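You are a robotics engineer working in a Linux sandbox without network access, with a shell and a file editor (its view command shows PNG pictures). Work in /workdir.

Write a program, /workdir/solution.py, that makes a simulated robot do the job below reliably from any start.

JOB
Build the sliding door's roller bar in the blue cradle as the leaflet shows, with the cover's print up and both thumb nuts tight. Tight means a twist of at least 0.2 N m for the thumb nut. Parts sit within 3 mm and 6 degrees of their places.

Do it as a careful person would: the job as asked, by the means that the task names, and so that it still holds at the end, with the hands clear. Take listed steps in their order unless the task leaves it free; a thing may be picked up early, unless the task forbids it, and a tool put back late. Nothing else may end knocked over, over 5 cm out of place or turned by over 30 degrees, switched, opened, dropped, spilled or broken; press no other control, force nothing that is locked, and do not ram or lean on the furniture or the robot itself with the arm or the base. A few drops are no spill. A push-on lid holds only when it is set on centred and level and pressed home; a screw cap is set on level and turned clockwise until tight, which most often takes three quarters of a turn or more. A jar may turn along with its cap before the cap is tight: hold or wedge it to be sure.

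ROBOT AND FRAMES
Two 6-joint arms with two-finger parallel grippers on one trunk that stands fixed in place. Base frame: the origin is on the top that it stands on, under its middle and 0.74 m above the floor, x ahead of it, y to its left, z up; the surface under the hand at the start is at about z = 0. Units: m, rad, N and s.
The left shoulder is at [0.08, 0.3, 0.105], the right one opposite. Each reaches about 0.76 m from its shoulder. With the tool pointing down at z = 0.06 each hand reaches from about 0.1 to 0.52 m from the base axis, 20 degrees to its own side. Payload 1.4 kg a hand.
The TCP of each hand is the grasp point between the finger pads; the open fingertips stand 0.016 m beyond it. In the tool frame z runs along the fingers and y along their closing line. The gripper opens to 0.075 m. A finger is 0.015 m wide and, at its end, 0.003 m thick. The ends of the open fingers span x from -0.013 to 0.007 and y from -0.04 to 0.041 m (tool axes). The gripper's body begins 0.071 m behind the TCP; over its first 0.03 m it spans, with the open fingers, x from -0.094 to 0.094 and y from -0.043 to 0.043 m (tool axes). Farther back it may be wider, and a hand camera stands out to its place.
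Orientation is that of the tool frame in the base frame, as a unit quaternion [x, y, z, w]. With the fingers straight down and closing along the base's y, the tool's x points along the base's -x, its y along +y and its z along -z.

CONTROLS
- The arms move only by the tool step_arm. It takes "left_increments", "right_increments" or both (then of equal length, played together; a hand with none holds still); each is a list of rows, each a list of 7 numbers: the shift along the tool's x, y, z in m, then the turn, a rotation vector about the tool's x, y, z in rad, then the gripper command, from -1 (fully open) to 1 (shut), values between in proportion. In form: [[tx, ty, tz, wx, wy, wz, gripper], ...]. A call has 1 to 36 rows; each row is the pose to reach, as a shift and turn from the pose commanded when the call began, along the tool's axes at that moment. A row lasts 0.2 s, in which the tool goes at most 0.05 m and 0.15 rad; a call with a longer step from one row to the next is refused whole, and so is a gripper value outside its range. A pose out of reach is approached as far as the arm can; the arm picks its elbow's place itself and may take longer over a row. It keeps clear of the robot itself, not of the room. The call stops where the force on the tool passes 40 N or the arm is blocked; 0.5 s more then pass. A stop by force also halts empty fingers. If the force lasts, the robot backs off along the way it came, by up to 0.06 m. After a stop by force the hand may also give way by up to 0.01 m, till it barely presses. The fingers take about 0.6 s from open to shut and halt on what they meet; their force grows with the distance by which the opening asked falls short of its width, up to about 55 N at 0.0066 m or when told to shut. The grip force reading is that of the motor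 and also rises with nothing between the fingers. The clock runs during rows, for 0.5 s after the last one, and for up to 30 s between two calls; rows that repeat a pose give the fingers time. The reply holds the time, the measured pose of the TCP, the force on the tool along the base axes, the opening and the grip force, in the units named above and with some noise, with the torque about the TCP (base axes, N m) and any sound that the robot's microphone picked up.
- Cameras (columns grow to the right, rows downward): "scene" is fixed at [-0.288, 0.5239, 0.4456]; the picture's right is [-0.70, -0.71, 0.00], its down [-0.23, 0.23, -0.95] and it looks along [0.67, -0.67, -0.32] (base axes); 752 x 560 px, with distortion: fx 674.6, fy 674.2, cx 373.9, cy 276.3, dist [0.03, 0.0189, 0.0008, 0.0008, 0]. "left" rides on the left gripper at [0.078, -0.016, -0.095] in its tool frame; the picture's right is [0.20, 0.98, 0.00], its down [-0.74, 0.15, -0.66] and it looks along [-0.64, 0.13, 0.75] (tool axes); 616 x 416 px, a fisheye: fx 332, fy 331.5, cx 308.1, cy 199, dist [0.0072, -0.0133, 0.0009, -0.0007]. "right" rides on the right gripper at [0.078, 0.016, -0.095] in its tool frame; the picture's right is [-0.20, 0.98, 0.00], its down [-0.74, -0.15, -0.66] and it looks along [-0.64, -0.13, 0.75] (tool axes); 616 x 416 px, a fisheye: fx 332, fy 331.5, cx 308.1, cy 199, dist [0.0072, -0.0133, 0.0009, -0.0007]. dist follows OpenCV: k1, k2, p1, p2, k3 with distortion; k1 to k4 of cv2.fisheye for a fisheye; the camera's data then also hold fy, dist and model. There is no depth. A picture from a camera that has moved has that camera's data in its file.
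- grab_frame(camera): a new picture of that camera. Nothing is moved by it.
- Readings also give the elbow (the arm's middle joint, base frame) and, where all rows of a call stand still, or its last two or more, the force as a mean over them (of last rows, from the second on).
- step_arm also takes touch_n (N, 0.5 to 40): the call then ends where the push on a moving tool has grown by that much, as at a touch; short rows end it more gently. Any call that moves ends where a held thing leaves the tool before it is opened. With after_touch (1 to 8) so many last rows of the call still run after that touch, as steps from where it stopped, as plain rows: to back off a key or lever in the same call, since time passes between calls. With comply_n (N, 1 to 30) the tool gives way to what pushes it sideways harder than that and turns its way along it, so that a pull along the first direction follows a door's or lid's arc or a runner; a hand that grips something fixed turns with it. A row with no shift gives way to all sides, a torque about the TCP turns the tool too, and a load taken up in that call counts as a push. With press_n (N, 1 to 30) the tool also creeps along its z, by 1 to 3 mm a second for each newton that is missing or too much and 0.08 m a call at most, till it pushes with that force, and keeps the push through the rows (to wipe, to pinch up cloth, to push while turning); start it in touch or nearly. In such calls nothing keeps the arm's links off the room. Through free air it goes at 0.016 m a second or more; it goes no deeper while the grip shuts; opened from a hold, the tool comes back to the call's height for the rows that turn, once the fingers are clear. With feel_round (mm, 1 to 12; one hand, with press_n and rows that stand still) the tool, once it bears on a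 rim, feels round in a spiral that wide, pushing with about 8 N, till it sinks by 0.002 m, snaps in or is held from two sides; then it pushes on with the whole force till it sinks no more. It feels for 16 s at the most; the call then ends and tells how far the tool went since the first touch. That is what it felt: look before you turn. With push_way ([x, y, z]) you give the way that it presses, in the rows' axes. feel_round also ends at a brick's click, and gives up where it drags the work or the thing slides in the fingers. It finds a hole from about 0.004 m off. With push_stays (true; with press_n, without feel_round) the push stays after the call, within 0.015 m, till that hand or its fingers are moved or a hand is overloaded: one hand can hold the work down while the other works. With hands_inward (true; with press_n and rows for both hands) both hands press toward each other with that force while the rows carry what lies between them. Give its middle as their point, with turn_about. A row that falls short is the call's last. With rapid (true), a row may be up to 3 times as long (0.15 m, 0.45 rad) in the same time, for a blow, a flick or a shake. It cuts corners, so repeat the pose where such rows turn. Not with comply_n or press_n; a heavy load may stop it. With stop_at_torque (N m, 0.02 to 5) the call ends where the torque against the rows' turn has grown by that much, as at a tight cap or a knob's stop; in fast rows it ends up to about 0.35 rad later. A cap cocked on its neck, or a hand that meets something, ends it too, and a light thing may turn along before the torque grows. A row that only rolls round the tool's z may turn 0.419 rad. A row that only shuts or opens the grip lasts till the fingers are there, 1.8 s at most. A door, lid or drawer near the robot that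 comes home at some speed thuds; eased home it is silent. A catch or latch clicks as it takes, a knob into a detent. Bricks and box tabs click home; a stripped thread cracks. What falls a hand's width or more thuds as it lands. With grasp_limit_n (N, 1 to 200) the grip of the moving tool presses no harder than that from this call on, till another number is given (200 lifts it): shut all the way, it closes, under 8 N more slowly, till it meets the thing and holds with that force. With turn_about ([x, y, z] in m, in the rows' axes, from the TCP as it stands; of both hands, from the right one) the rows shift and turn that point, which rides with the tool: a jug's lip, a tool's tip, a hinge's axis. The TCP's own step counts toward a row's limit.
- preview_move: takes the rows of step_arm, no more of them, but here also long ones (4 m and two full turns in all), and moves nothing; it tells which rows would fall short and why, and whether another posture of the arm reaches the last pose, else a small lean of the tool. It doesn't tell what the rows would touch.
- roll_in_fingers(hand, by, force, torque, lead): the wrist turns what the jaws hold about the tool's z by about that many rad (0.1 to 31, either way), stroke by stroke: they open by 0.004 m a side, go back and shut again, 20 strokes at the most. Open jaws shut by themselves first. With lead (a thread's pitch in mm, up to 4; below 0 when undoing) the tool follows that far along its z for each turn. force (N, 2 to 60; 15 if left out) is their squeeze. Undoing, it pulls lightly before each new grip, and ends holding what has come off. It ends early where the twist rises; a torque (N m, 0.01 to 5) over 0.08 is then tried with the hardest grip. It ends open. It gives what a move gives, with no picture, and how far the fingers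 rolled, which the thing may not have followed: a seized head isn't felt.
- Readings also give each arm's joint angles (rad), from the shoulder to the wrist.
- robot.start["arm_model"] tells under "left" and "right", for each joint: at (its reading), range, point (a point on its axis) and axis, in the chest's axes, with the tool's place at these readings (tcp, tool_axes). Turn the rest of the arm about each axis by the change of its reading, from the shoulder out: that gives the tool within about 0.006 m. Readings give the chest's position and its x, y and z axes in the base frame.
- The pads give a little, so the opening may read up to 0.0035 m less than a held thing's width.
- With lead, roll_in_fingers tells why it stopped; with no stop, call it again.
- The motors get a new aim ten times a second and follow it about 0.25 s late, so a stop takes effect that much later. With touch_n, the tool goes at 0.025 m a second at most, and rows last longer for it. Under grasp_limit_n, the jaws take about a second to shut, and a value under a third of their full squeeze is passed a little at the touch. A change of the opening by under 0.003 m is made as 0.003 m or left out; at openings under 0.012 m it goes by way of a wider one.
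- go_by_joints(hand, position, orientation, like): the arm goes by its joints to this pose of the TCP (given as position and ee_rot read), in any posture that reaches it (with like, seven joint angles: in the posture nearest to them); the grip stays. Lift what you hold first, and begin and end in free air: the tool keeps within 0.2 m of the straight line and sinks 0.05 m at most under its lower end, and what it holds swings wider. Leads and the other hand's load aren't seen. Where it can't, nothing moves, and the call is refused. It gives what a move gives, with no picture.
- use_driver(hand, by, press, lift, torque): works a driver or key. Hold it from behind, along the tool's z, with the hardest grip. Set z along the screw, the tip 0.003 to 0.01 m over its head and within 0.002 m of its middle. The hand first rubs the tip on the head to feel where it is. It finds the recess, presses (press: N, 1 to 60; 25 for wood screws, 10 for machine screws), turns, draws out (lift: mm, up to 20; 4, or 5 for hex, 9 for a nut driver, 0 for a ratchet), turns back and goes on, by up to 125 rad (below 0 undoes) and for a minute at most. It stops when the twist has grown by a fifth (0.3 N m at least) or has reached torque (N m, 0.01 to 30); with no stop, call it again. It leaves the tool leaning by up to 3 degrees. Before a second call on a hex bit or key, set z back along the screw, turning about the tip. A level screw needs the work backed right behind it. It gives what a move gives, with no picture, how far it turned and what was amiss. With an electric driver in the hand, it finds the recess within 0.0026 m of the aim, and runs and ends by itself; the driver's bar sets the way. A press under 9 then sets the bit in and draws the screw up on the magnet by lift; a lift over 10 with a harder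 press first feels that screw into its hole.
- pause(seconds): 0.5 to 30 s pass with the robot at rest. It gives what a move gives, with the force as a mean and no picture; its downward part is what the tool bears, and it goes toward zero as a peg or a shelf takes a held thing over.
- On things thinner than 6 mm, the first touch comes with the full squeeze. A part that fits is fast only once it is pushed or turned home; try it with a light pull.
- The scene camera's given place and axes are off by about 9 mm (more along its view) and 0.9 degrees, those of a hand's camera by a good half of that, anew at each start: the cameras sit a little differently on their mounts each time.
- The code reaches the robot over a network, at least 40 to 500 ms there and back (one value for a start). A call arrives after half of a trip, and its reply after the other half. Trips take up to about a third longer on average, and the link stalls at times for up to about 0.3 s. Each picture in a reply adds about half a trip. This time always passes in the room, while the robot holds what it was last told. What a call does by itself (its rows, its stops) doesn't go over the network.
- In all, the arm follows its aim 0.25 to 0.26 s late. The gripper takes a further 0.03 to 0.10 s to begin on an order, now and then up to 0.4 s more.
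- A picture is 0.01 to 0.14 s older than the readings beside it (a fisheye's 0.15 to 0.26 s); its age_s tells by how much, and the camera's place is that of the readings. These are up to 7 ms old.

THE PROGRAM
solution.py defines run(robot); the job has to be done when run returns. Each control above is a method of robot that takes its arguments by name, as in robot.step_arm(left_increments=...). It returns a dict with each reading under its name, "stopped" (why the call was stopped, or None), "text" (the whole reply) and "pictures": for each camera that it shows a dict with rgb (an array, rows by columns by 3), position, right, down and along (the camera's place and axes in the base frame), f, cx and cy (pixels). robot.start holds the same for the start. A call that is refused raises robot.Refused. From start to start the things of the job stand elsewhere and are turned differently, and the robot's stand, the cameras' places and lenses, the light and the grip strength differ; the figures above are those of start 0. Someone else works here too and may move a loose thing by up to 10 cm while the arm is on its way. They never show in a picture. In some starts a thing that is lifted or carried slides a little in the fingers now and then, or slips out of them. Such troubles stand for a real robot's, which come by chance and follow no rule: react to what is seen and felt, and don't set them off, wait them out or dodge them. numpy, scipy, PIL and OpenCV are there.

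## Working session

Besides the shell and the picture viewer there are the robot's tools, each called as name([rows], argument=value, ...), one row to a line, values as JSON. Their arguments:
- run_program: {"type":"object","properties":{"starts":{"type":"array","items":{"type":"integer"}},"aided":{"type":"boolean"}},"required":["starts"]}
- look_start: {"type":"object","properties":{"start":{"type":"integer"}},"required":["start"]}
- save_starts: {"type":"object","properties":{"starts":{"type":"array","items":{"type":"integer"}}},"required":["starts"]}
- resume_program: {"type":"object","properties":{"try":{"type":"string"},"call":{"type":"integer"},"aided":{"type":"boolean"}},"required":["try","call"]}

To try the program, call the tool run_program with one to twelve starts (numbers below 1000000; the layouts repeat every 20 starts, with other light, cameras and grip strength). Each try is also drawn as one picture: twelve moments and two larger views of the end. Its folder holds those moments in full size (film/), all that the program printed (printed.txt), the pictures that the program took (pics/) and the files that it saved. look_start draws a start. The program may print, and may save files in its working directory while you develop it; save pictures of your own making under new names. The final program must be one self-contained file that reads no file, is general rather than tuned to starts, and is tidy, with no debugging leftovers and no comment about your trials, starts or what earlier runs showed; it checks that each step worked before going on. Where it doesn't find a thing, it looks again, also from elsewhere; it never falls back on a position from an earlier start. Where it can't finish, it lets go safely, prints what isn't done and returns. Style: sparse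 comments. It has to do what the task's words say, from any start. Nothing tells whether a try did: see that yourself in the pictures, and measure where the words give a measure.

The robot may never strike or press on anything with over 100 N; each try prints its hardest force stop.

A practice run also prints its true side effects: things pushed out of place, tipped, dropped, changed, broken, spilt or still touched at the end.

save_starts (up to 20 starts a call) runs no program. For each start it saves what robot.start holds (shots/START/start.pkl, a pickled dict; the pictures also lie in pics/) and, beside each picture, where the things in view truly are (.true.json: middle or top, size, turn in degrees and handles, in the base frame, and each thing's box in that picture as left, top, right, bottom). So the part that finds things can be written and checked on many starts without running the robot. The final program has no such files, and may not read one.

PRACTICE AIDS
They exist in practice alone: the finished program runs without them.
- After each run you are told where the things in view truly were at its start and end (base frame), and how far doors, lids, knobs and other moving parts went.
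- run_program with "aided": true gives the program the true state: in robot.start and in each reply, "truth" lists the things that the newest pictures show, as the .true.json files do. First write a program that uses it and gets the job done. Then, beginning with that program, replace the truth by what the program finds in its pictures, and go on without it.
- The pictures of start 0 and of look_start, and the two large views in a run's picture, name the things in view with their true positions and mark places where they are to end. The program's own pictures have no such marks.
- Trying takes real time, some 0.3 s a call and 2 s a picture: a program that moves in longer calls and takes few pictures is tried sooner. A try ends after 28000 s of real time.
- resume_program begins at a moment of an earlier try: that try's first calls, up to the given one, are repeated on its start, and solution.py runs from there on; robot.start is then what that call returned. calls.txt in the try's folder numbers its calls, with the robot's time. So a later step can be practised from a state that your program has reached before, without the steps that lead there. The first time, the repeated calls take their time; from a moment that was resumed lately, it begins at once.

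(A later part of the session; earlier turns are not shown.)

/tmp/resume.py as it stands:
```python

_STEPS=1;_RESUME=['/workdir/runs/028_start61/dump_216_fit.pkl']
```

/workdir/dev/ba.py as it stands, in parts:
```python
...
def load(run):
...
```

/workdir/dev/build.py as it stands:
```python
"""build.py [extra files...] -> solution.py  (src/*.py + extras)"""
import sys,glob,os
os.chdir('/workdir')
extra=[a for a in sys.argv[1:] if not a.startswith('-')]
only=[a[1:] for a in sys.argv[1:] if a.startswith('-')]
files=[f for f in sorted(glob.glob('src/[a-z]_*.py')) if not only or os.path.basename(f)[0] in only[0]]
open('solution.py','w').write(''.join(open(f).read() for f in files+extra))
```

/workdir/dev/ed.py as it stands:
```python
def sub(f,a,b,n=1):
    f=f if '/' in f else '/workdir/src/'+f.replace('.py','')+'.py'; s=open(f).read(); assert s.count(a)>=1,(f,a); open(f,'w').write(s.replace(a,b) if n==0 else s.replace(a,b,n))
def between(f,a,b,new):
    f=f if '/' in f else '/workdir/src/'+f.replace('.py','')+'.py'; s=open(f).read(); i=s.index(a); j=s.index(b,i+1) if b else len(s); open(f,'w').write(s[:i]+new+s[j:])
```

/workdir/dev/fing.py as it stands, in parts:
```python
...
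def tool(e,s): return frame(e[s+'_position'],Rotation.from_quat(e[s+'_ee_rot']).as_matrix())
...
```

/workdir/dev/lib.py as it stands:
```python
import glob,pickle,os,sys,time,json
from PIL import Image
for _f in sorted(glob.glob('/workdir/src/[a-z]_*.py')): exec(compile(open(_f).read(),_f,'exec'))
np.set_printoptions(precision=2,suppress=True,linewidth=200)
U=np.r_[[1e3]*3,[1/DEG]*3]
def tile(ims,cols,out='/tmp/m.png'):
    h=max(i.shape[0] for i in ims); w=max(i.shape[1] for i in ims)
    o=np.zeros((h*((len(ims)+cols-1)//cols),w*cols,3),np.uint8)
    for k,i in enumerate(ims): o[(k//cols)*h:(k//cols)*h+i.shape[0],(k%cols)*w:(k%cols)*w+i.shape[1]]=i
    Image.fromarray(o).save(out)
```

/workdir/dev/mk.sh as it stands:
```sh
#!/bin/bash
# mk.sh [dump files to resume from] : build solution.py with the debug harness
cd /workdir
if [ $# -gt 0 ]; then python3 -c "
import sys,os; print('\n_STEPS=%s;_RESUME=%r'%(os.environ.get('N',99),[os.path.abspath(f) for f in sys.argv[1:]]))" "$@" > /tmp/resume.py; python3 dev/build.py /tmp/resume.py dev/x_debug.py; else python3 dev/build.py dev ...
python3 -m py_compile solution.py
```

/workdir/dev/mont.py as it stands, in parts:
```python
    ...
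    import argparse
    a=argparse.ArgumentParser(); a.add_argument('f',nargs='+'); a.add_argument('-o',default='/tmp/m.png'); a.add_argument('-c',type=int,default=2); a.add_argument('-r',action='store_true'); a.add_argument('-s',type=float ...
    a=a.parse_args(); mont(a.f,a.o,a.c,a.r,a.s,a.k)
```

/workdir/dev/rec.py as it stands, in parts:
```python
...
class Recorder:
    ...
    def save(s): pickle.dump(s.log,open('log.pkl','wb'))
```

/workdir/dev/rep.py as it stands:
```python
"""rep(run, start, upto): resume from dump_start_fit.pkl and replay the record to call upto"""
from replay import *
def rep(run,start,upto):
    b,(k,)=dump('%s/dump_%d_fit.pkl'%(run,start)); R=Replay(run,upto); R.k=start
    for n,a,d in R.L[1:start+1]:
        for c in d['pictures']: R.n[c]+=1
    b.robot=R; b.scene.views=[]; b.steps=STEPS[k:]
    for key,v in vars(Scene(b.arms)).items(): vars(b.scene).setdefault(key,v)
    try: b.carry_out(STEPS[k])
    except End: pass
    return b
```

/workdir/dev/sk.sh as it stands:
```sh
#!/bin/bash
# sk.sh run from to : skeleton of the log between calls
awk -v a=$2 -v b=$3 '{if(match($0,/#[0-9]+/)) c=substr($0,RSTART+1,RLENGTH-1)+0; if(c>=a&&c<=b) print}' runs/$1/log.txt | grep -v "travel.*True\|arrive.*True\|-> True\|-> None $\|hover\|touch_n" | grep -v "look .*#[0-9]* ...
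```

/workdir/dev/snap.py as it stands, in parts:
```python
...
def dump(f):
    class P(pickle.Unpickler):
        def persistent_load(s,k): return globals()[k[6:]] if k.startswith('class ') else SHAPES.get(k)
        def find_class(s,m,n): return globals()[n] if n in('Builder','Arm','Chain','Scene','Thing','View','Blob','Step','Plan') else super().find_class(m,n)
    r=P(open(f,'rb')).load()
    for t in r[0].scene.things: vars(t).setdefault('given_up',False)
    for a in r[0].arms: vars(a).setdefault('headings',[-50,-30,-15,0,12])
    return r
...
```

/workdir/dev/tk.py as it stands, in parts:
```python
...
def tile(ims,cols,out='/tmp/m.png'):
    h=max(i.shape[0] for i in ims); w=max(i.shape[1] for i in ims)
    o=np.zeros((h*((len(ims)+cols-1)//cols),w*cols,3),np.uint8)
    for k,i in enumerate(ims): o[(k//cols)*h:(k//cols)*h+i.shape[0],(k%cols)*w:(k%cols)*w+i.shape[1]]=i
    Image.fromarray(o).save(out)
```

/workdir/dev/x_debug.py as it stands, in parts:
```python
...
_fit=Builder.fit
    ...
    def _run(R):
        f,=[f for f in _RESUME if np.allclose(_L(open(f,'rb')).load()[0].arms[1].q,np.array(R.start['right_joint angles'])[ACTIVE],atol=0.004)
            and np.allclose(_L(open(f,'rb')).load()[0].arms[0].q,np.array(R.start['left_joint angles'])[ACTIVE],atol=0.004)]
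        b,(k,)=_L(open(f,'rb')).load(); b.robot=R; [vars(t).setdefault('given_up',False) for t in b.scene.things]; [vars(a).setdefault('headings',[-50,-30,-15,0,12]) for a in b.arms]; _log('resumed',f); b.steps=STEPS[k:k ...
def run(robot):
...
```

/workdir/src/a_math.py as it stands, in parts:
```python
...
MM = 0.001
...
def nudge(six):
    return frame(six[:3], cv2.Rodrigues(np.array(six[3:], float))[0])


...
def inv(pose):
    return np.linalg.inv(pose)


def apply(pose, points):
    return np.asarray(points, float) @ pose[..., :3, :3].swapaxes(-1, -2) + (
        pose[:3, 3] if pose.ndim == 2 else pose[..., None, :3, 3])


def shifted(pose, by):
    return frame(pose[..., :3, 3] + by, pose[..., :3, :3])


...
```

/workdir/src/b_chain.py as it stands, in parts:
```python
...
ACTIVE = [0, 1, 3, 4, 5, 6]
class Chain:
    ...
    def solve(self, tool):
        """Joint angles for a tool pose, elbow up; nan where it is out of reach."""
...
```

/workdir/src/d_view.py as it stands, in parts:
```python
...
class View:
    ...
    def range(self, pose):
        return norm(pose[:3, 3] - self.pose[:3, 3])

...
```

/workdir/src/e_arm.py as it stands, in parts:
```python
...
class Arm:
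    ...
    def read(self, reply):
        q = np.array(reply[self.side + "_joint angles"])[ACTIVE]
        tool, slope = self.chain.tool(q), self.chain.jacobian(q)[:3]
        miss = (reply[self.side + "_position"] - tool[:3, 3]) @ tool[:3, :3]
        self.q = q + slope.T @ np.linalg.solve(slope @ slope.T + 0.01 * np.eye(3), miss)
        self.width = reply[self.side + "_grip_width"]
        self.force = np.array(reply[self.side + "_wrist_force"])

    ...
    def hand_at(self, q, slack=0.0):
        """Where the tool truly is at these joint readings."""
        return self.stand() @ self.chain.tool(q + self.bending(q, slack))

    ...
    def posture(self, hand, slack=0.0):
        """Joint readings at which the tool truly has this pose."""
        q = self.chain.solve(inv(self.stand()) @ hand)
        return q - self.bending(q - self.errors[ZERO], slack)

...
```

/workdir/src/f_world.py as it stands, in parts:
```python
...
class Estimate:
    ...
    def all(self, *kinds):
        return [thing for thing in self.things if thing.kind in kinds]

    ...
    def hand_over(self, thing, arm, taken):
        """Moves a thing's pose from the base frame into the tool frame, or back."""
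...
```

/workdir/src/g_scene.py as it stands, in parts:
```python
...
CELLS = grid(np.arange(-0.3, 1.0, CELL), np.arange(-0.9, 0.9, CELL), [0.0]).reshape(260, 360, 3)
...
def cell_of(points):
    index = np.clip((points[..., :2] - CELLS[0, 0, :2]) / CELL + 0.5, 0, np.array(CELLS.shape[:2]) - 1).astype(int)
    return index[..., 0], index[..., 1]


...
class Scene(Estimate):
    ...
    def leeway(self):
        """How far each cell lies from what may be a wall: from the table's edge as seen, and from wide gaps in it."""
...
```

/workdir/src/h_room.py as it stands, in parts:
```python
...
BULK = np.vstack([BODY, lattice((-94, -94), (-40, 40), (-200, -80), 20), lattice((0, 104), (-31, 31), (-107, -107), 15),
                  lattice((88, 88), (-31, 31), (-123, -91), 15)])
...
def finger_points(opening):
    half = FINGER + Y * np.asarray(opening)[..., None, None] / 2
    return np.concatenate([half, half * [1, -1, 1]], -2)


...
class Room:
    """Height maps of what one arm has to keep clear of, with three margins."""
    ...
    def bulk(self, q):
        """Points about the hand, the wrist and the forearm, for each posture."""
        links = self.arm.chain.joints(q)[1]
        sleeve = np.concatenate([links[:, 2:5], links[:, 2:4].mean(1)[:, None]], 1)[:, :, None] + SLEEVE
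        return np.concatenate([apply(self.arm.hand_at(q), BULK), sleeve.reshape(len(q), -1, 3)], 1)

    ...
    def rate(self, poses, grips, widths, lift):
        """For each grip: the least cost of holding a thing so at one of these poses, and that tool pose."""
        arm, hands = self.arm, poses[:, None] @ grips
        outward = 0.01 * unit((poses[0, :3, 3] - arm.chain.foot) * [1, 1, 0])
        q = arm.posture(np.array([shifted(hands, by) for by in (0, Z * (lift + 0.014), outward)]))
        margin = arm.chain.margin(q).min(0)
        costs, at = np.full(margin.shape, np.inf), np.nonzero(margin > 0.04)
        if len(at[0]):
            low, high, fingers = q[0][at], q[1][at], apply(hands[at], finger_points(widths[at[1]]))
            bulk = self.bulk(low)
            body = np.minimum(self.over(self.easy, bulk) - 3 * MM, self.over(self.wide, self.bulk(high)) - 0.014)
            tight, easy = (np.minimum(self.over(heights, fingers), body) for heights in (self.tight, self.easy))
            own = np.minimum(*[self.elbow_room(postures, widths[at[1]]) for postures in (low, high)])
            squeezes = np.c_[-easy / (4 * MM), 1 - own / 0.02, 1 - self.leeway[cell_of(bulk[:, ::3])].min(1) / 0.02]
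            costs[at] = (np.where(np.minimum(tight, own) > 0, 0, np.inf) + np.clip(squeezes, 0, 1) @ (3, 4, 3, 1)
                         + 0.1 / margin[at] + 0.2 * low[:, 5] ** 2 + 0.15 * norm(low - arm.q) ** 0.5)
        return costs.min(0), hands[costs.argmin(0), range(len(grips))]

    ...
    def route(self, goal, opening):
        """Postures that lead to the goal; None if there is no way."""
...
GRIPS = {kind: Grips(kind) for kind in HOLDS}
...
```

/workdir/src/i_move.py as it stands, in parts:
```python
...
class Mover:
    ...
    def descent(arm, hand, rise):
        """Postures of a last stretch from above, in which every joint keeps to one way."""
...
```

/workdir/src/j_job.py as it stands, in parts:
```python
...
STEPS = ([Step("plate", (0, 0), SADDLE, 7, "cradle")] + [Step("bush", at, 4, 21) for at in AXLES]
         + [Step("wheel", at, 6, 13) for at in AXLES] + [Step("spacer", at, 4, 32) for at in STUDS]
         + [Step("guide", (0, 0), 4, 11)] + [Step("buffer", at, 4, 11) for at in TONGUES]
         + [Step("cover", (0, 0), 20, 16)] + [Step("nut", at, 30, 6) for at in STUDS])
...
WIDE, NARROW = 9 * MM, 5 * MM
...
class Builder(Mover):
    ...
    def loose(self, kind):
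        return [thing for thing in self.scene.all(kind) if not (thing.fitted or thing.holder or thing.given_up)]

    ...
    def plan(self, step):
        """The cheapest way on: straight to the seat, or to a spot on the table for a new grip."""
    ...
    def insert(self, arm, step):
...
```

```bash
cd /workdir && cat > dev/fd.py <<'E'
"""fd.py runs... : last film frame, with what differs from the first in magenta -> /tmp/m.png"""
import sys,glob,cv2,numpy as np
from PIL import Image
ims=[]
for r in sys.argv[1:]:
    f=sorted(glob.glob(r+'/film/*.png')); a,b=(np.array(Image.open(x).convert('RGB')) for x in(f[0],f[-1]))
    d=abs(cv2.GaussianBlur(a,(0,0),1.2).astype(int)-cv2.GaussianBlur(b,(0,0),1.2)).max(2)>28; b[d]=(b[d]*.35+np.array([165,0,165])).astype(np.uint8)
    b=cv2.resize(b,(270,200),interpolation=cv2.INTER_AREA); cv2.putText(b,r.split('start')[1],(3,16),0,.55,(255,255,0),2); ims.append(b)
ims+=[ims[0]*0]*(-len(ims)%5); Image.fromarray(np.vstack([np.hstack(ims[i:i+5]) for i in range(0,len(ims),5)])).save('/tmp/m.png')
E
python3 dev/fd.py runs/034_* runs/031_*
cat > dev/t51.py <<'E'
"""carry routes"""
from rep import *
for run in sys.argv[1:]:
    o=[]
    for f in sorted(glob.glob(run+'/dump_*_fit.pkl'),key=lambda f:int(f.split('_')[-2])):
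        b,(k,)=dump(f); st=STEPS[k]
        if not b.loose(st.kind): continue
        p=b.plan(st); a=p.arm; other,=set(b.arms)-{a}; other.q=other.park; t=p.thing
        if p.grip<0: continue
        w=GRIPS[st.kind].widths[p.grip]; a.q=a.aim=a.posture(p.hand); b.scene.hand_over(t,a,True); a.q=a.aim=a.posture(shifted(p.hand,Z*.025))
        goal,lift=(b.goal(st),st.entry+.016) if p.spot is None else (p.spot,.02); room=Room(b.scene,a)
        c,h=room.rate(goal@t.shape.spins,inv(t.pose)[None],np.array([w+NARROW]),lift); t0=time.time()
        r=room.route(b.descent(a,shifted(h[0],Z*lift),.012)[0],w)
        if r is None or time.time()-t0>.25: o.append((st.kind,r is not None,round(time.time()-t0,1)))
    print(run[-3:],o,flush=True)
E
export OMP_NUM_THREADS=1; (python3 dev/t51.py runs/034_start* > /tmp/a.txt 2>&1 &  python3 dev/t51.py runs/031_start* > /tmp/b.txt 2>&1; wait); cat /tmp/a.txt /tmp/b.txt | paste - - - -
```

```text
160 []	161 []	163 []	164 []
166 []	167 [('buffer', True, 2.1)]	169 [('wheel', True, 0.4)]	175 []
177 []	178 []	102 []	105 []
108 []	110 []	111 []	112 []
113 []	114 []	116 []	119 []
```

View /tmp/m.png

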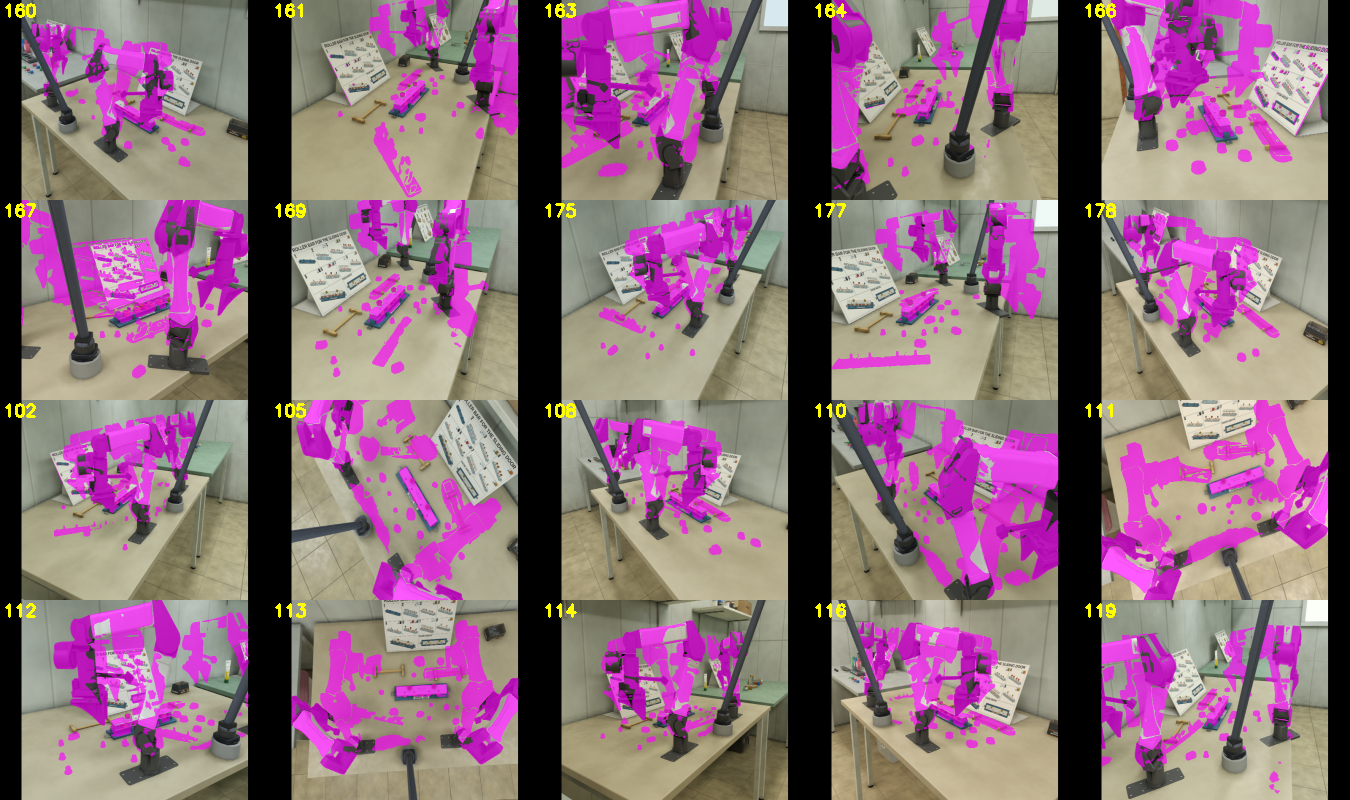

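```bash
cd /workdir && cat > dev/t52.py <<'E'
"""t52 runs: calls in which the commanded path came near the leaflet (distance from its footprint on the map after the survey)"""
from rep import *
for run in sys.argv[1:]:
    fs=sorted(glob.glob(run+'/dump_*_fit.pkl'),key=lambda f:int(f.split('_')[-2])); b,_=dump(fs[1]); L=pickle.load(open(run+'/log.pkl','rb')); o=[]
    cr=b.scene.all('cradle')[0].pose; lee=b.scene.leeway()[...,1]; loc=apply(inv(cr),CELLS)
    m=(lee<-.005)&(loc[...,1]>.1)&(loc[...,1]<.27)&(abs(loc[...,0])<.45); x0,x1=np.percentile(loc[m][:,0],[.5,99.5]); y0=np.percentile(loc[m][:,1],1)
    last={}
    for c,(n,kw,d) in enumerate(L):
        for a in b.arms:
            if a.side+'_increments' in kw:
                T=a.chain.tool(last[a]); rows=np.array(kw[a.side+'_increments']); q=a.chain.solve(np.array([T@nudge(r[:6]) for r in rows])); q=q[~np.isnan(q).any(1)]
                if len(q):
                    P=apply(inv(cr)@a.hand_at(q),np.vstack([BULK,finger_points(d[a.side+'_grip_width'])])).reshape(-1,3); P=P[P[:,2]<.3]
                    g=np.max([x0-P[:,0],P[:,0]-x1,(y0+.36*P[:,2]-P[:,1])*.94],0)
                    if g.min()<.012: o.append('#%d%s %d%s'%(c,a.side[0],g.min()*1e3,(P[g.argmin()]*1e3).round().astype(int)))
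            if a.side+'_joint angles' in d: last[a]=np.array(d[a.side+'_joint angles'])[ACTIVE]
    print(run[-3:],'x %d..%d y %d survey ends #%s'%(x0*1e3,x1*1e3,y0*1e3,fs[0].split('_')[-2]),*o[:7],flush=True)
E
export OMP_NUM_THREADS=1; python3 dev/t52.py runs/034_* runs/031_*
```

```text
160 x -215..231 y 249 survey ends #36
161 x -218..171 y 253 survey ends #50 #180l 8[-184  272   76] #184l 11[-227  265   64] #188l 1[-183  276   66] #216l 11[-137  252   31] #218l 5[-143  255   21] #219l 4[-142  255   19]
163 x -209..230 y 245 survey ends #50
164 x -180..448 y 192 survey ends #36 #238l -2[-177  265  165] #240l -3[-173  251  152] #241l -7[-172  252  116] #242l -7[-173  253  117] #243l -7[-170  253  147] #244l -9[-171  252  125] #524r -16[172 221  32]
166 x -209..225 y 249 survey ends #49 #101r 6[-124  279  103] #154r 5[-189  307  177] #155r 2[-212  308  165] #157r 4[-212  291  129] #158r -6[-201  281   70] #159r -2[-207  292  111] #160r -3[-207  292  107]
167 x -187..243 y 234 survey ends #49 #399l 9[-197  289  182] #422l -12[-175  307  167] #425l -8[-180  358  288] #493l -12[-171  306  162] #495l 1[-189  341  300] #560l 6[-192  319  254] #584l -17[-168  314  171]
169 x -225..195 y 246 survey ends #43 #205l 9[182 292 156]
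175 x -200..199 y 249 survey ends #46
177 x -268..163 y 220 survey ends #36 #525r 4[168 273 156]
178 x -236..218 y 233 survey ends #36
102 x -204..216 y 238 survey ends #36 #96l -10[-194  298  135] #99l 0[-204  295  154] #100l -8[-196  280   91] #101l -2[-201  281  108] #102l -3[-200  293  114] #103l -3[-200  293  139] #104l -5[-199  294  138]
105 x -214..212 y 247 survey ends #36
108 x -321..143 y 209 survey ends #49
110 x -285..135 y 204 survey ends #50
111 x -216..233 y 249 survey ends #43
112 x -175..259 y 198 survey ends #43
113 x -228..207 y 249 survey ends #49
114 x -215..206 y 247 survey ends #49 #241l 4[-219  281  102] #243l 11[-219  281  128] #245l 6[-222  286  125]
116 x -145..315 y 197 survey ends #36 #96r 5[-47 250 158] #100r -3[-53 238 102] #101r 3[-53 238 120] #102r 2[-52 238 120] #103r 2[-52 238 119] #104r 6[-47 242 143]
119 x -72..447 y 197 survey ends #36
```

```bash
cd /workdir && ls runs/031_start112/film | xargs; head -20 runs/031_start112/log.txt | sed 's/jump \[[^]]*\]//; s/  */ /g; s/-> {.*}//' | cut -c1-110; cat > /tmp/q.py <<'E'
import sys; sys.path.insert(0,'/workdir/dev')
from snap import *
fs=sorted(glob.glob('runs/031_start112/film/*'))
ims=[np.array(Image.open(f).convert('RGB'))[110:400,180:510] for f in fs]
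tile(ims,4)
E
python3 /tmp/q.py
```

```text
00_0s.png 01_47s.png 02_106s.png 03_161s.png 04_232s.png 05_326s.png 06_516s.png 07_715s.png 08_895s.png 09_1053s.png 10_1310s.png 11_1518s.png
[71 #36] survey 
 travel L [-0.87, -0.2, 1.73, 1.35, 1.57, 0.0] -> True 
 look L  #38 
 travel R [0.52, -0.2, 1.73, 1.35, 1.57, 0.0] -> True 
 look R  #40 
 travel L [-0.87, -0.26, 1.99, 1.41, 1.57, 0.0] -> True 
 travel R [1.22, 0.43, 1.15, 1.07, 1.57, 0.0] -> True 
 look R  #43 new ['bush[120 315 0]']
 -> True 
[92 #43] fit plate@[0 0]
 plan plate@[0 0] -> (17.8 plate[226 104 7] R 29 T[228 99 30] None) pitch 31 lean -2 width 16
 arrive R T[228 99 65] afar=True -> True miss [ 1.4 -0.1 1.4 0.4 0.1 0. ]
 look R  #46 new ['bush[121 315 0]'] gone ['bush[120 315 0]']
 plan plate@[0 0] -> (17.8 plate[226 104 7] R 29 T[228 99 30] None) pitch 31 lean -2 width 16
 [100 #46] grasp (17.8 plate[226 104 7] R 29 T[228 99 30] None)
 arrive R T[228 99 30] 0.018 -> True miss [-0.4 0.2 -0.2 0.1 -0. -0.3]
 -> plate(held) width 15.4
 [108 #50] insert R plate@[0 0]
 arrive R T[318 148 70] afar=True -> True miss [ -5.5 -2.2 -12.8 0.9 2.4 -0.9]
 look R  #53 slid [-0. 0.1 -0. -0.2 1.5 0.1]
```

View /tmp/m.png

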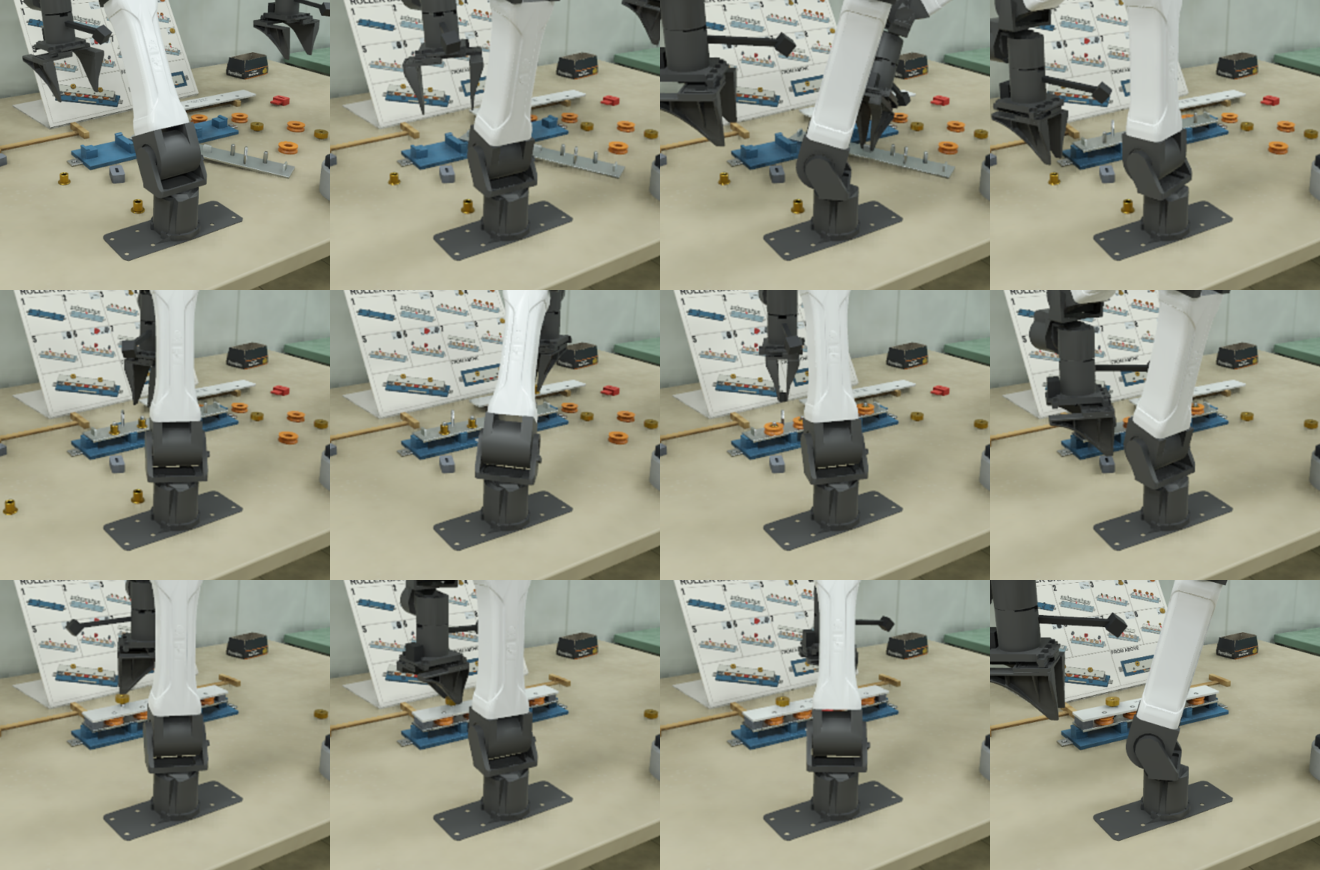

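```bash
cd /workdir && python3 - <<'E'
import sys; sys.path.insert(0,'dev')
from ed import *
h='h_room'
sub(h,"""            squeezes = np.c_[-easy / (4 * MM), 1 - own / 0.02, 1 - self.leeway[cell_of(bulk[:, ::3])].min(1) / 0.02]
            costs[at] = (np.where(np.minimum(tight, own) > 0, 0, np.inf) + np.clip(squeezes, 0, 1) @ (3, 4, 3, 1)
""","""            rooms = np.c_[easy, own, self.leeway[cell_of(bulk[:, ::3])].min(1)] / MM
            wanting = np.clip(((0, 20, 20, 20) - rooms) / (4, 20, 20, 70), 0, 1)
            costs[at] = (np.where(np.minimum(tight, own) > 0, 0, np.inf) + wanting @ (3, 4, 3, 3.5)
""")
E
cat > /tmp/q.py <<'E'
import sys; sys.path.insert(0,'/workdir/dev')
from rep import *
for run,c,x0,x1 in (('034_start166',154,-.209,.225),('031_start102',96,-.204,.216),('034_start164',238,-.2,.22),('031_start114',241,-.215,.206),('031_start116',96,-.2,.2)):
    f=max([f for f in glob.glob('runs/%s/dump_*_fit.pkl'%run) if int(f.split('_')[-2])<c],key=lambda f:int(f.split('_')[-2])); b,(k,)=dump(f); p=b.plan(STEPS[k]); cr=b.scene.all('cradle')[0].pose
    P=apply(inv(cr)@np.array([p.hand,shifted(p.hand,Z*.04)]),BULK).reshape(-1,3); g=np.max([x0-P[:,0],P[:,0]-x1,(.249+.36*P[:,2]-P[:,1])*.94],0)
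    old=[l for l in open('runs/%s/log.txt'%run).read().split('#%s] fit'%f.split('_')[-2])[1].split('\n')][1]
    print(run,apply(inv(cr),p.thing.pose[:3,3])*1e3,round(p.cost,1),p.arm.side,p.grip,p.spot is not None,'gap',round(g.min()*1e3),'|',old[-75:])
E
OMP_NUM_THREADS=1 python3 /tmp/q.py
```

```text
034_start166 [-253.89  283.16    0.  ] 6.2 left 13 True gap 40 | h[616  -6   0] L 12 T[610  -3  22] T[250 -50   0]) pitch 45 lean 0 width 14
031_start102 [-246.51  271.47    0.01] 6.6 left 8 False gap 2 | -> (4.4 bush[603 292   0] L 8 T[599 293  23] None) pitch 25 lean 0 width 14
034_start164 [-260.29  251.1     0.11] 5.2 left 6 True gap 18 | er[405 212   0] L 6 T[404 213  21] T[225   0   0]) pitch 10 lean 0 width 14
031_start114 [-219.9   216.23    0.11] 5.6 left 7 False gap 13 | (3.75 spacer[542 176   0] L 7 T[540 176  21] None) pitch 18 lean 0 width 14
031_start116 [-207.36   48.46   -0.02] 2.5 right 6 False gap 150 | > (1.77 bush[475 -93   0] R 6 T[473 -94  23] None) pitch 10 lean 0 width 14
```

```bash
cd /workdir && sed -i "s/b.robot=R; \[vars(t)/b.robot=R; vars(b.scene).setdefault('lost',{}); [vars(t)/" dev/x_debug.py && sed -i "s/^    for a in r\[0\].arms: vars(a).setdefault('headings'/    vars(r[0].scene).setdefault('lost',{})\n&/" dev/snap.py && N=1 dev/mk.sh runs/034_start167/dump_363_fit.pkl runs/034_start163/dump_362_fit.pkl runs/034_start163/dump_495_fit.pkl
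```

```text
(no output)
```

resume_program(try="034_start167", call=363)

```text
start 167: the program ran to its end; ended at 977 s after 40 calls; force stops 0; side effects: none; picture: runs/035_start167/film.png
truly, at the start (base frame, m): axle plate middle [0.28, -0.239, 0.026], turned 133.0 degrees; flanged bush middle [0.205, -0.067, 0.008], turned -8.0 degrees; grooved wheel middle [0.524, -0.497, 0.006], turned 128.0 degrees; flanged bush middle [0.322, -0.144, 0.008], turned 64.0 degrees; grooved wheel middle [0.671, -0.407, 0.006], turned 123.0 degrees; flanged bush middle [0.215, -0.206, 0.008], turned 111.0 degrees; grooved wheel middle [0.493, -0.141, 0.006], turned -168.0 degrees; flanged bush middle [0.17, 0.113, 0.008], turned 2.0 degrees; grooved wheel middle [0.343, -0.449, 0.006], turned -142.0 degrees; spacer sleeve middle [0.376, 0.188, 0.008], turned -153.0 degrees; end buffer middle [0.277, -0.174, 0.008], turned -65.0 degrees; spacer sleeve middle [0.192, -0.007, 0.008], turned 96.0 degrees; end buffer middle [-0.004, -0.175, 0.008], turned -125.0 degrees; track guide middle [0.502, -0.404, 0.008], turned 78.0 degrees; cover plate middle [0.645, -0.167, 0.016], turned -41.0 degrees; thumb nut middle [0.585, -0.293, 0.007], turned 153.0 degrees
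truly, at the end (base frame, m): axle plate middle [0.41, -0.155, 0.042], turned -45.0 degrees; grooved wheel middle [0.434, -0.194, 0.036], turned 170.0 degrees; grooved wheel middle [0.476, -0.235, 0.036], turned 136.0 degrees; grooved wheel middle [0.371, -0.129, 0.036], turned -156.0 degrees; grooved wheel middle [0.329, -0.087, 0.036], turned -99.0 degrees; spacer sleeve middle [0.471, -0.199, 0.036], turned 143.0 degrees; end buffer middle [0.31, -0.054, 0.036], turned -45.0 degrees; end buffer middle [0.51, -0.255, 0.036], turned -45.0 degrees; track guide middle [0.403, -0.161, 0.036], turned -46.0 degrees; cover plate middle [0.41, -0.154, 0.046], turned -45.0 degrees; thumb nut middle [0.585, -0.293, 0.007], turned 153.0 degrees; thumb nut middle [0.563, -0.353, 0.007], turned 138.0 degrees; plate rest middle [0.361, 0.078, 0.007], turned -45.0 degrees
0 left
calls 40 pics 9 sim 977 cpu 12
```

resume_program(try="034_start163", call=495)

```text
start 163: the program ran to its end; ended at 1333 s after 14 calls; force stops 0; side effects: none; picture: runs/036_start163/film.png
truly, at the start (base frame, m): axle plate middle [0.397, 0.214, 0.029], turned 74.0 degrees; flanged bush middle [0.355, 0.093, 0.008], turned -144.0 degrees; grooved wheel middle [0.318, -0.53, 0.006], turned -26.0 degrees; flanged bush middle [0.245, 0.169, 0.008], turned -80.0 degrees; grooved wheel middle [0.175, -0.145, 0.006], turned -134.0 degrees; flanged bush middle [0.5, 0.144, 0.008], turned -68.0 degrees; grooved wheel middle [0.415, -0.556, 0.006], turned -61.0 degrees; flanged bush middle [0.394, -0.186, 0.008], turned 110.0 degrees; grooved wheel middle [0.129, -0.439, 0.006], turned -45.0 degrees; end buffer middle [0.249, -0.183, 0.008], turned -58.0 degrees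; spacer sleeve middle [0.178, 0.222, 0.008], turned 156.0 degrees; end buffer middle [0.528, -0.139, 0.008], turned -172.0 degrees; track guide middle [0.094, -0.149, 0.008], turned -154.0 degrees; cover plate middle [0.494, -0.38, 0.016], turned -91.0 degrees; thumb nut middle [0.436, -0.139, 0.007], turned 41.0 degrees; thumb nut middle [0.286, -0.436, 0.007], turned 34.0 degrees
truly, at the end (base frame, m): axle plate middle [0.329, -0.149, 0.042], turned -90.0 degrees; flanged bush middle [0.319, -0.254, 0.036], turned -107.0 degrees; grooved wheel middle [0.319, -0.104, 0.036], turned 50.0 degrees; flanged bush middle [0.319, -0.045, 0.036], turned -109.0 degrees; grooved wheel middle [0.319, -0.045, 0.036], turned -119.0 degrees; flanged bush middle [0.319, -0.104, 0.036], turned -104.0 degrees; grooved wheel middle [0.319, -0.195, 0.036], turned -16.0 degrees; grooved wheel middle [0.319, -0.254, 0.036], turned 0.0 degrees; spacer sleeve middle [0.342, -0.074, 0.036], turned -61.0 degrees; end buffer middle [0.329, -0.008, 0.036], turned 91.0 degrees; spacer sleeve middle [0.342, -0.224, 0.036], turned 67.0 degrees; end buffer middle [0.329, -0.292, 0.036], turned -90.0 degrees; track guide middle [0.32, -0.15, 0.036], turned -89.0 degrees; cover plate middle [0.397, -0.228, 0.002], turned -90.0 degrees; thumb nut middle [0.436, -0.139, 0.007], turned 41.0 degrees; thumb nut middle [0.286, -0.436, 0.007], turned 34.0 degrees
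Interrupted by AttributeError("'NoneType' object has no attribute 'astype'")
Interrupted by AttributeError("'NoneType' object has no attribute 'astype'")
Interrupted by AttributeError("'NoneType' object has no attribute 'astype'")
1 left
calls 14 pics 4 sim 1333 cpu 7
```

```bash
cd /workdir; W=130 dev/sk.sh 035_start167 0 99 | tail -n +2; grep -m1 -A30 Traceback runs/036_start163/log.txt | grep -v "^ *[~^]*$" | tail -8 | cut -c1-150
```

```text
[0 #0] fit cover@[0 0]
 plan cover@[0 0] -> (13 cover[ 642 -190 14] R 41 T[ 636 -185 30] T[150 25 0]) pitch 49 lean 0 width 46
 look R #2 gone ['nut[ 577 -314 0]']
 plan cover@[0 0] -> (13.3 cover[ 642 -189 14] R 41 T[ 637 -184 30] T[150 25 0]) pitch 49 lean 0 width 46
 [874 #2] grasp (13.3 cover[ 642 -189 14] R 41 T[ 637 -184 30] T[150 25 0])
 -> cover(held) width 45.0
 [893 #8] set_down R T[150 25 0]
 refind cover(held) -> 1 
 down [-0.3 4. 1. 0.2 -0.4 0.3]
 plan cover@[0 0] -> (6.39 cover[147 27 0] R 33 T[147 27 17] None) pitch 0 lean 0 width 46
 plan cover@[0 0] -> (6.2 cover[148 27 0] R 33 T[148 27 17] None) pitch 0 lean 0 width 46
 [929 #20] grasp (6.2 cover[148 27 0] R 33 T[148 27 17] None)
 -> cover(held) width 45.2
 [943 #26] insert R cover@[0 0]
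 down [ 0.3 0.4 -0.2 0.5 0.3 -0. ]
 released [ 0. 0.5 -0.1 0. 0. -0.1] True
 -> cover[ 408 -168 44] 
    holes = [self.detail(SHAPES["cover"], pose, views) for pose in poses]
  File "solution.py", line 1056, in detail
    miss, _, contrast = self.match(view, view.rgb.astype(np.float32), shape, seen, index, 1.5)[:3]
AttributeError: 'NoneType' object has no attribute 'astype'
travel R [-0.87, -0.26, 1.99, 1.41, 1.57, -0.0] -> True 
[1318 #6] fit cover@[0 0]
  travel R [-0.52, -0.21, 1.96, 1.44, 1.57, -0.0] -> True 
  look R -> {nut:0.93 buffer:0.74 wheel:1.00} #8 jump [ 0.8  0.6  0.3 -0.1  0.2 -0.3]
```

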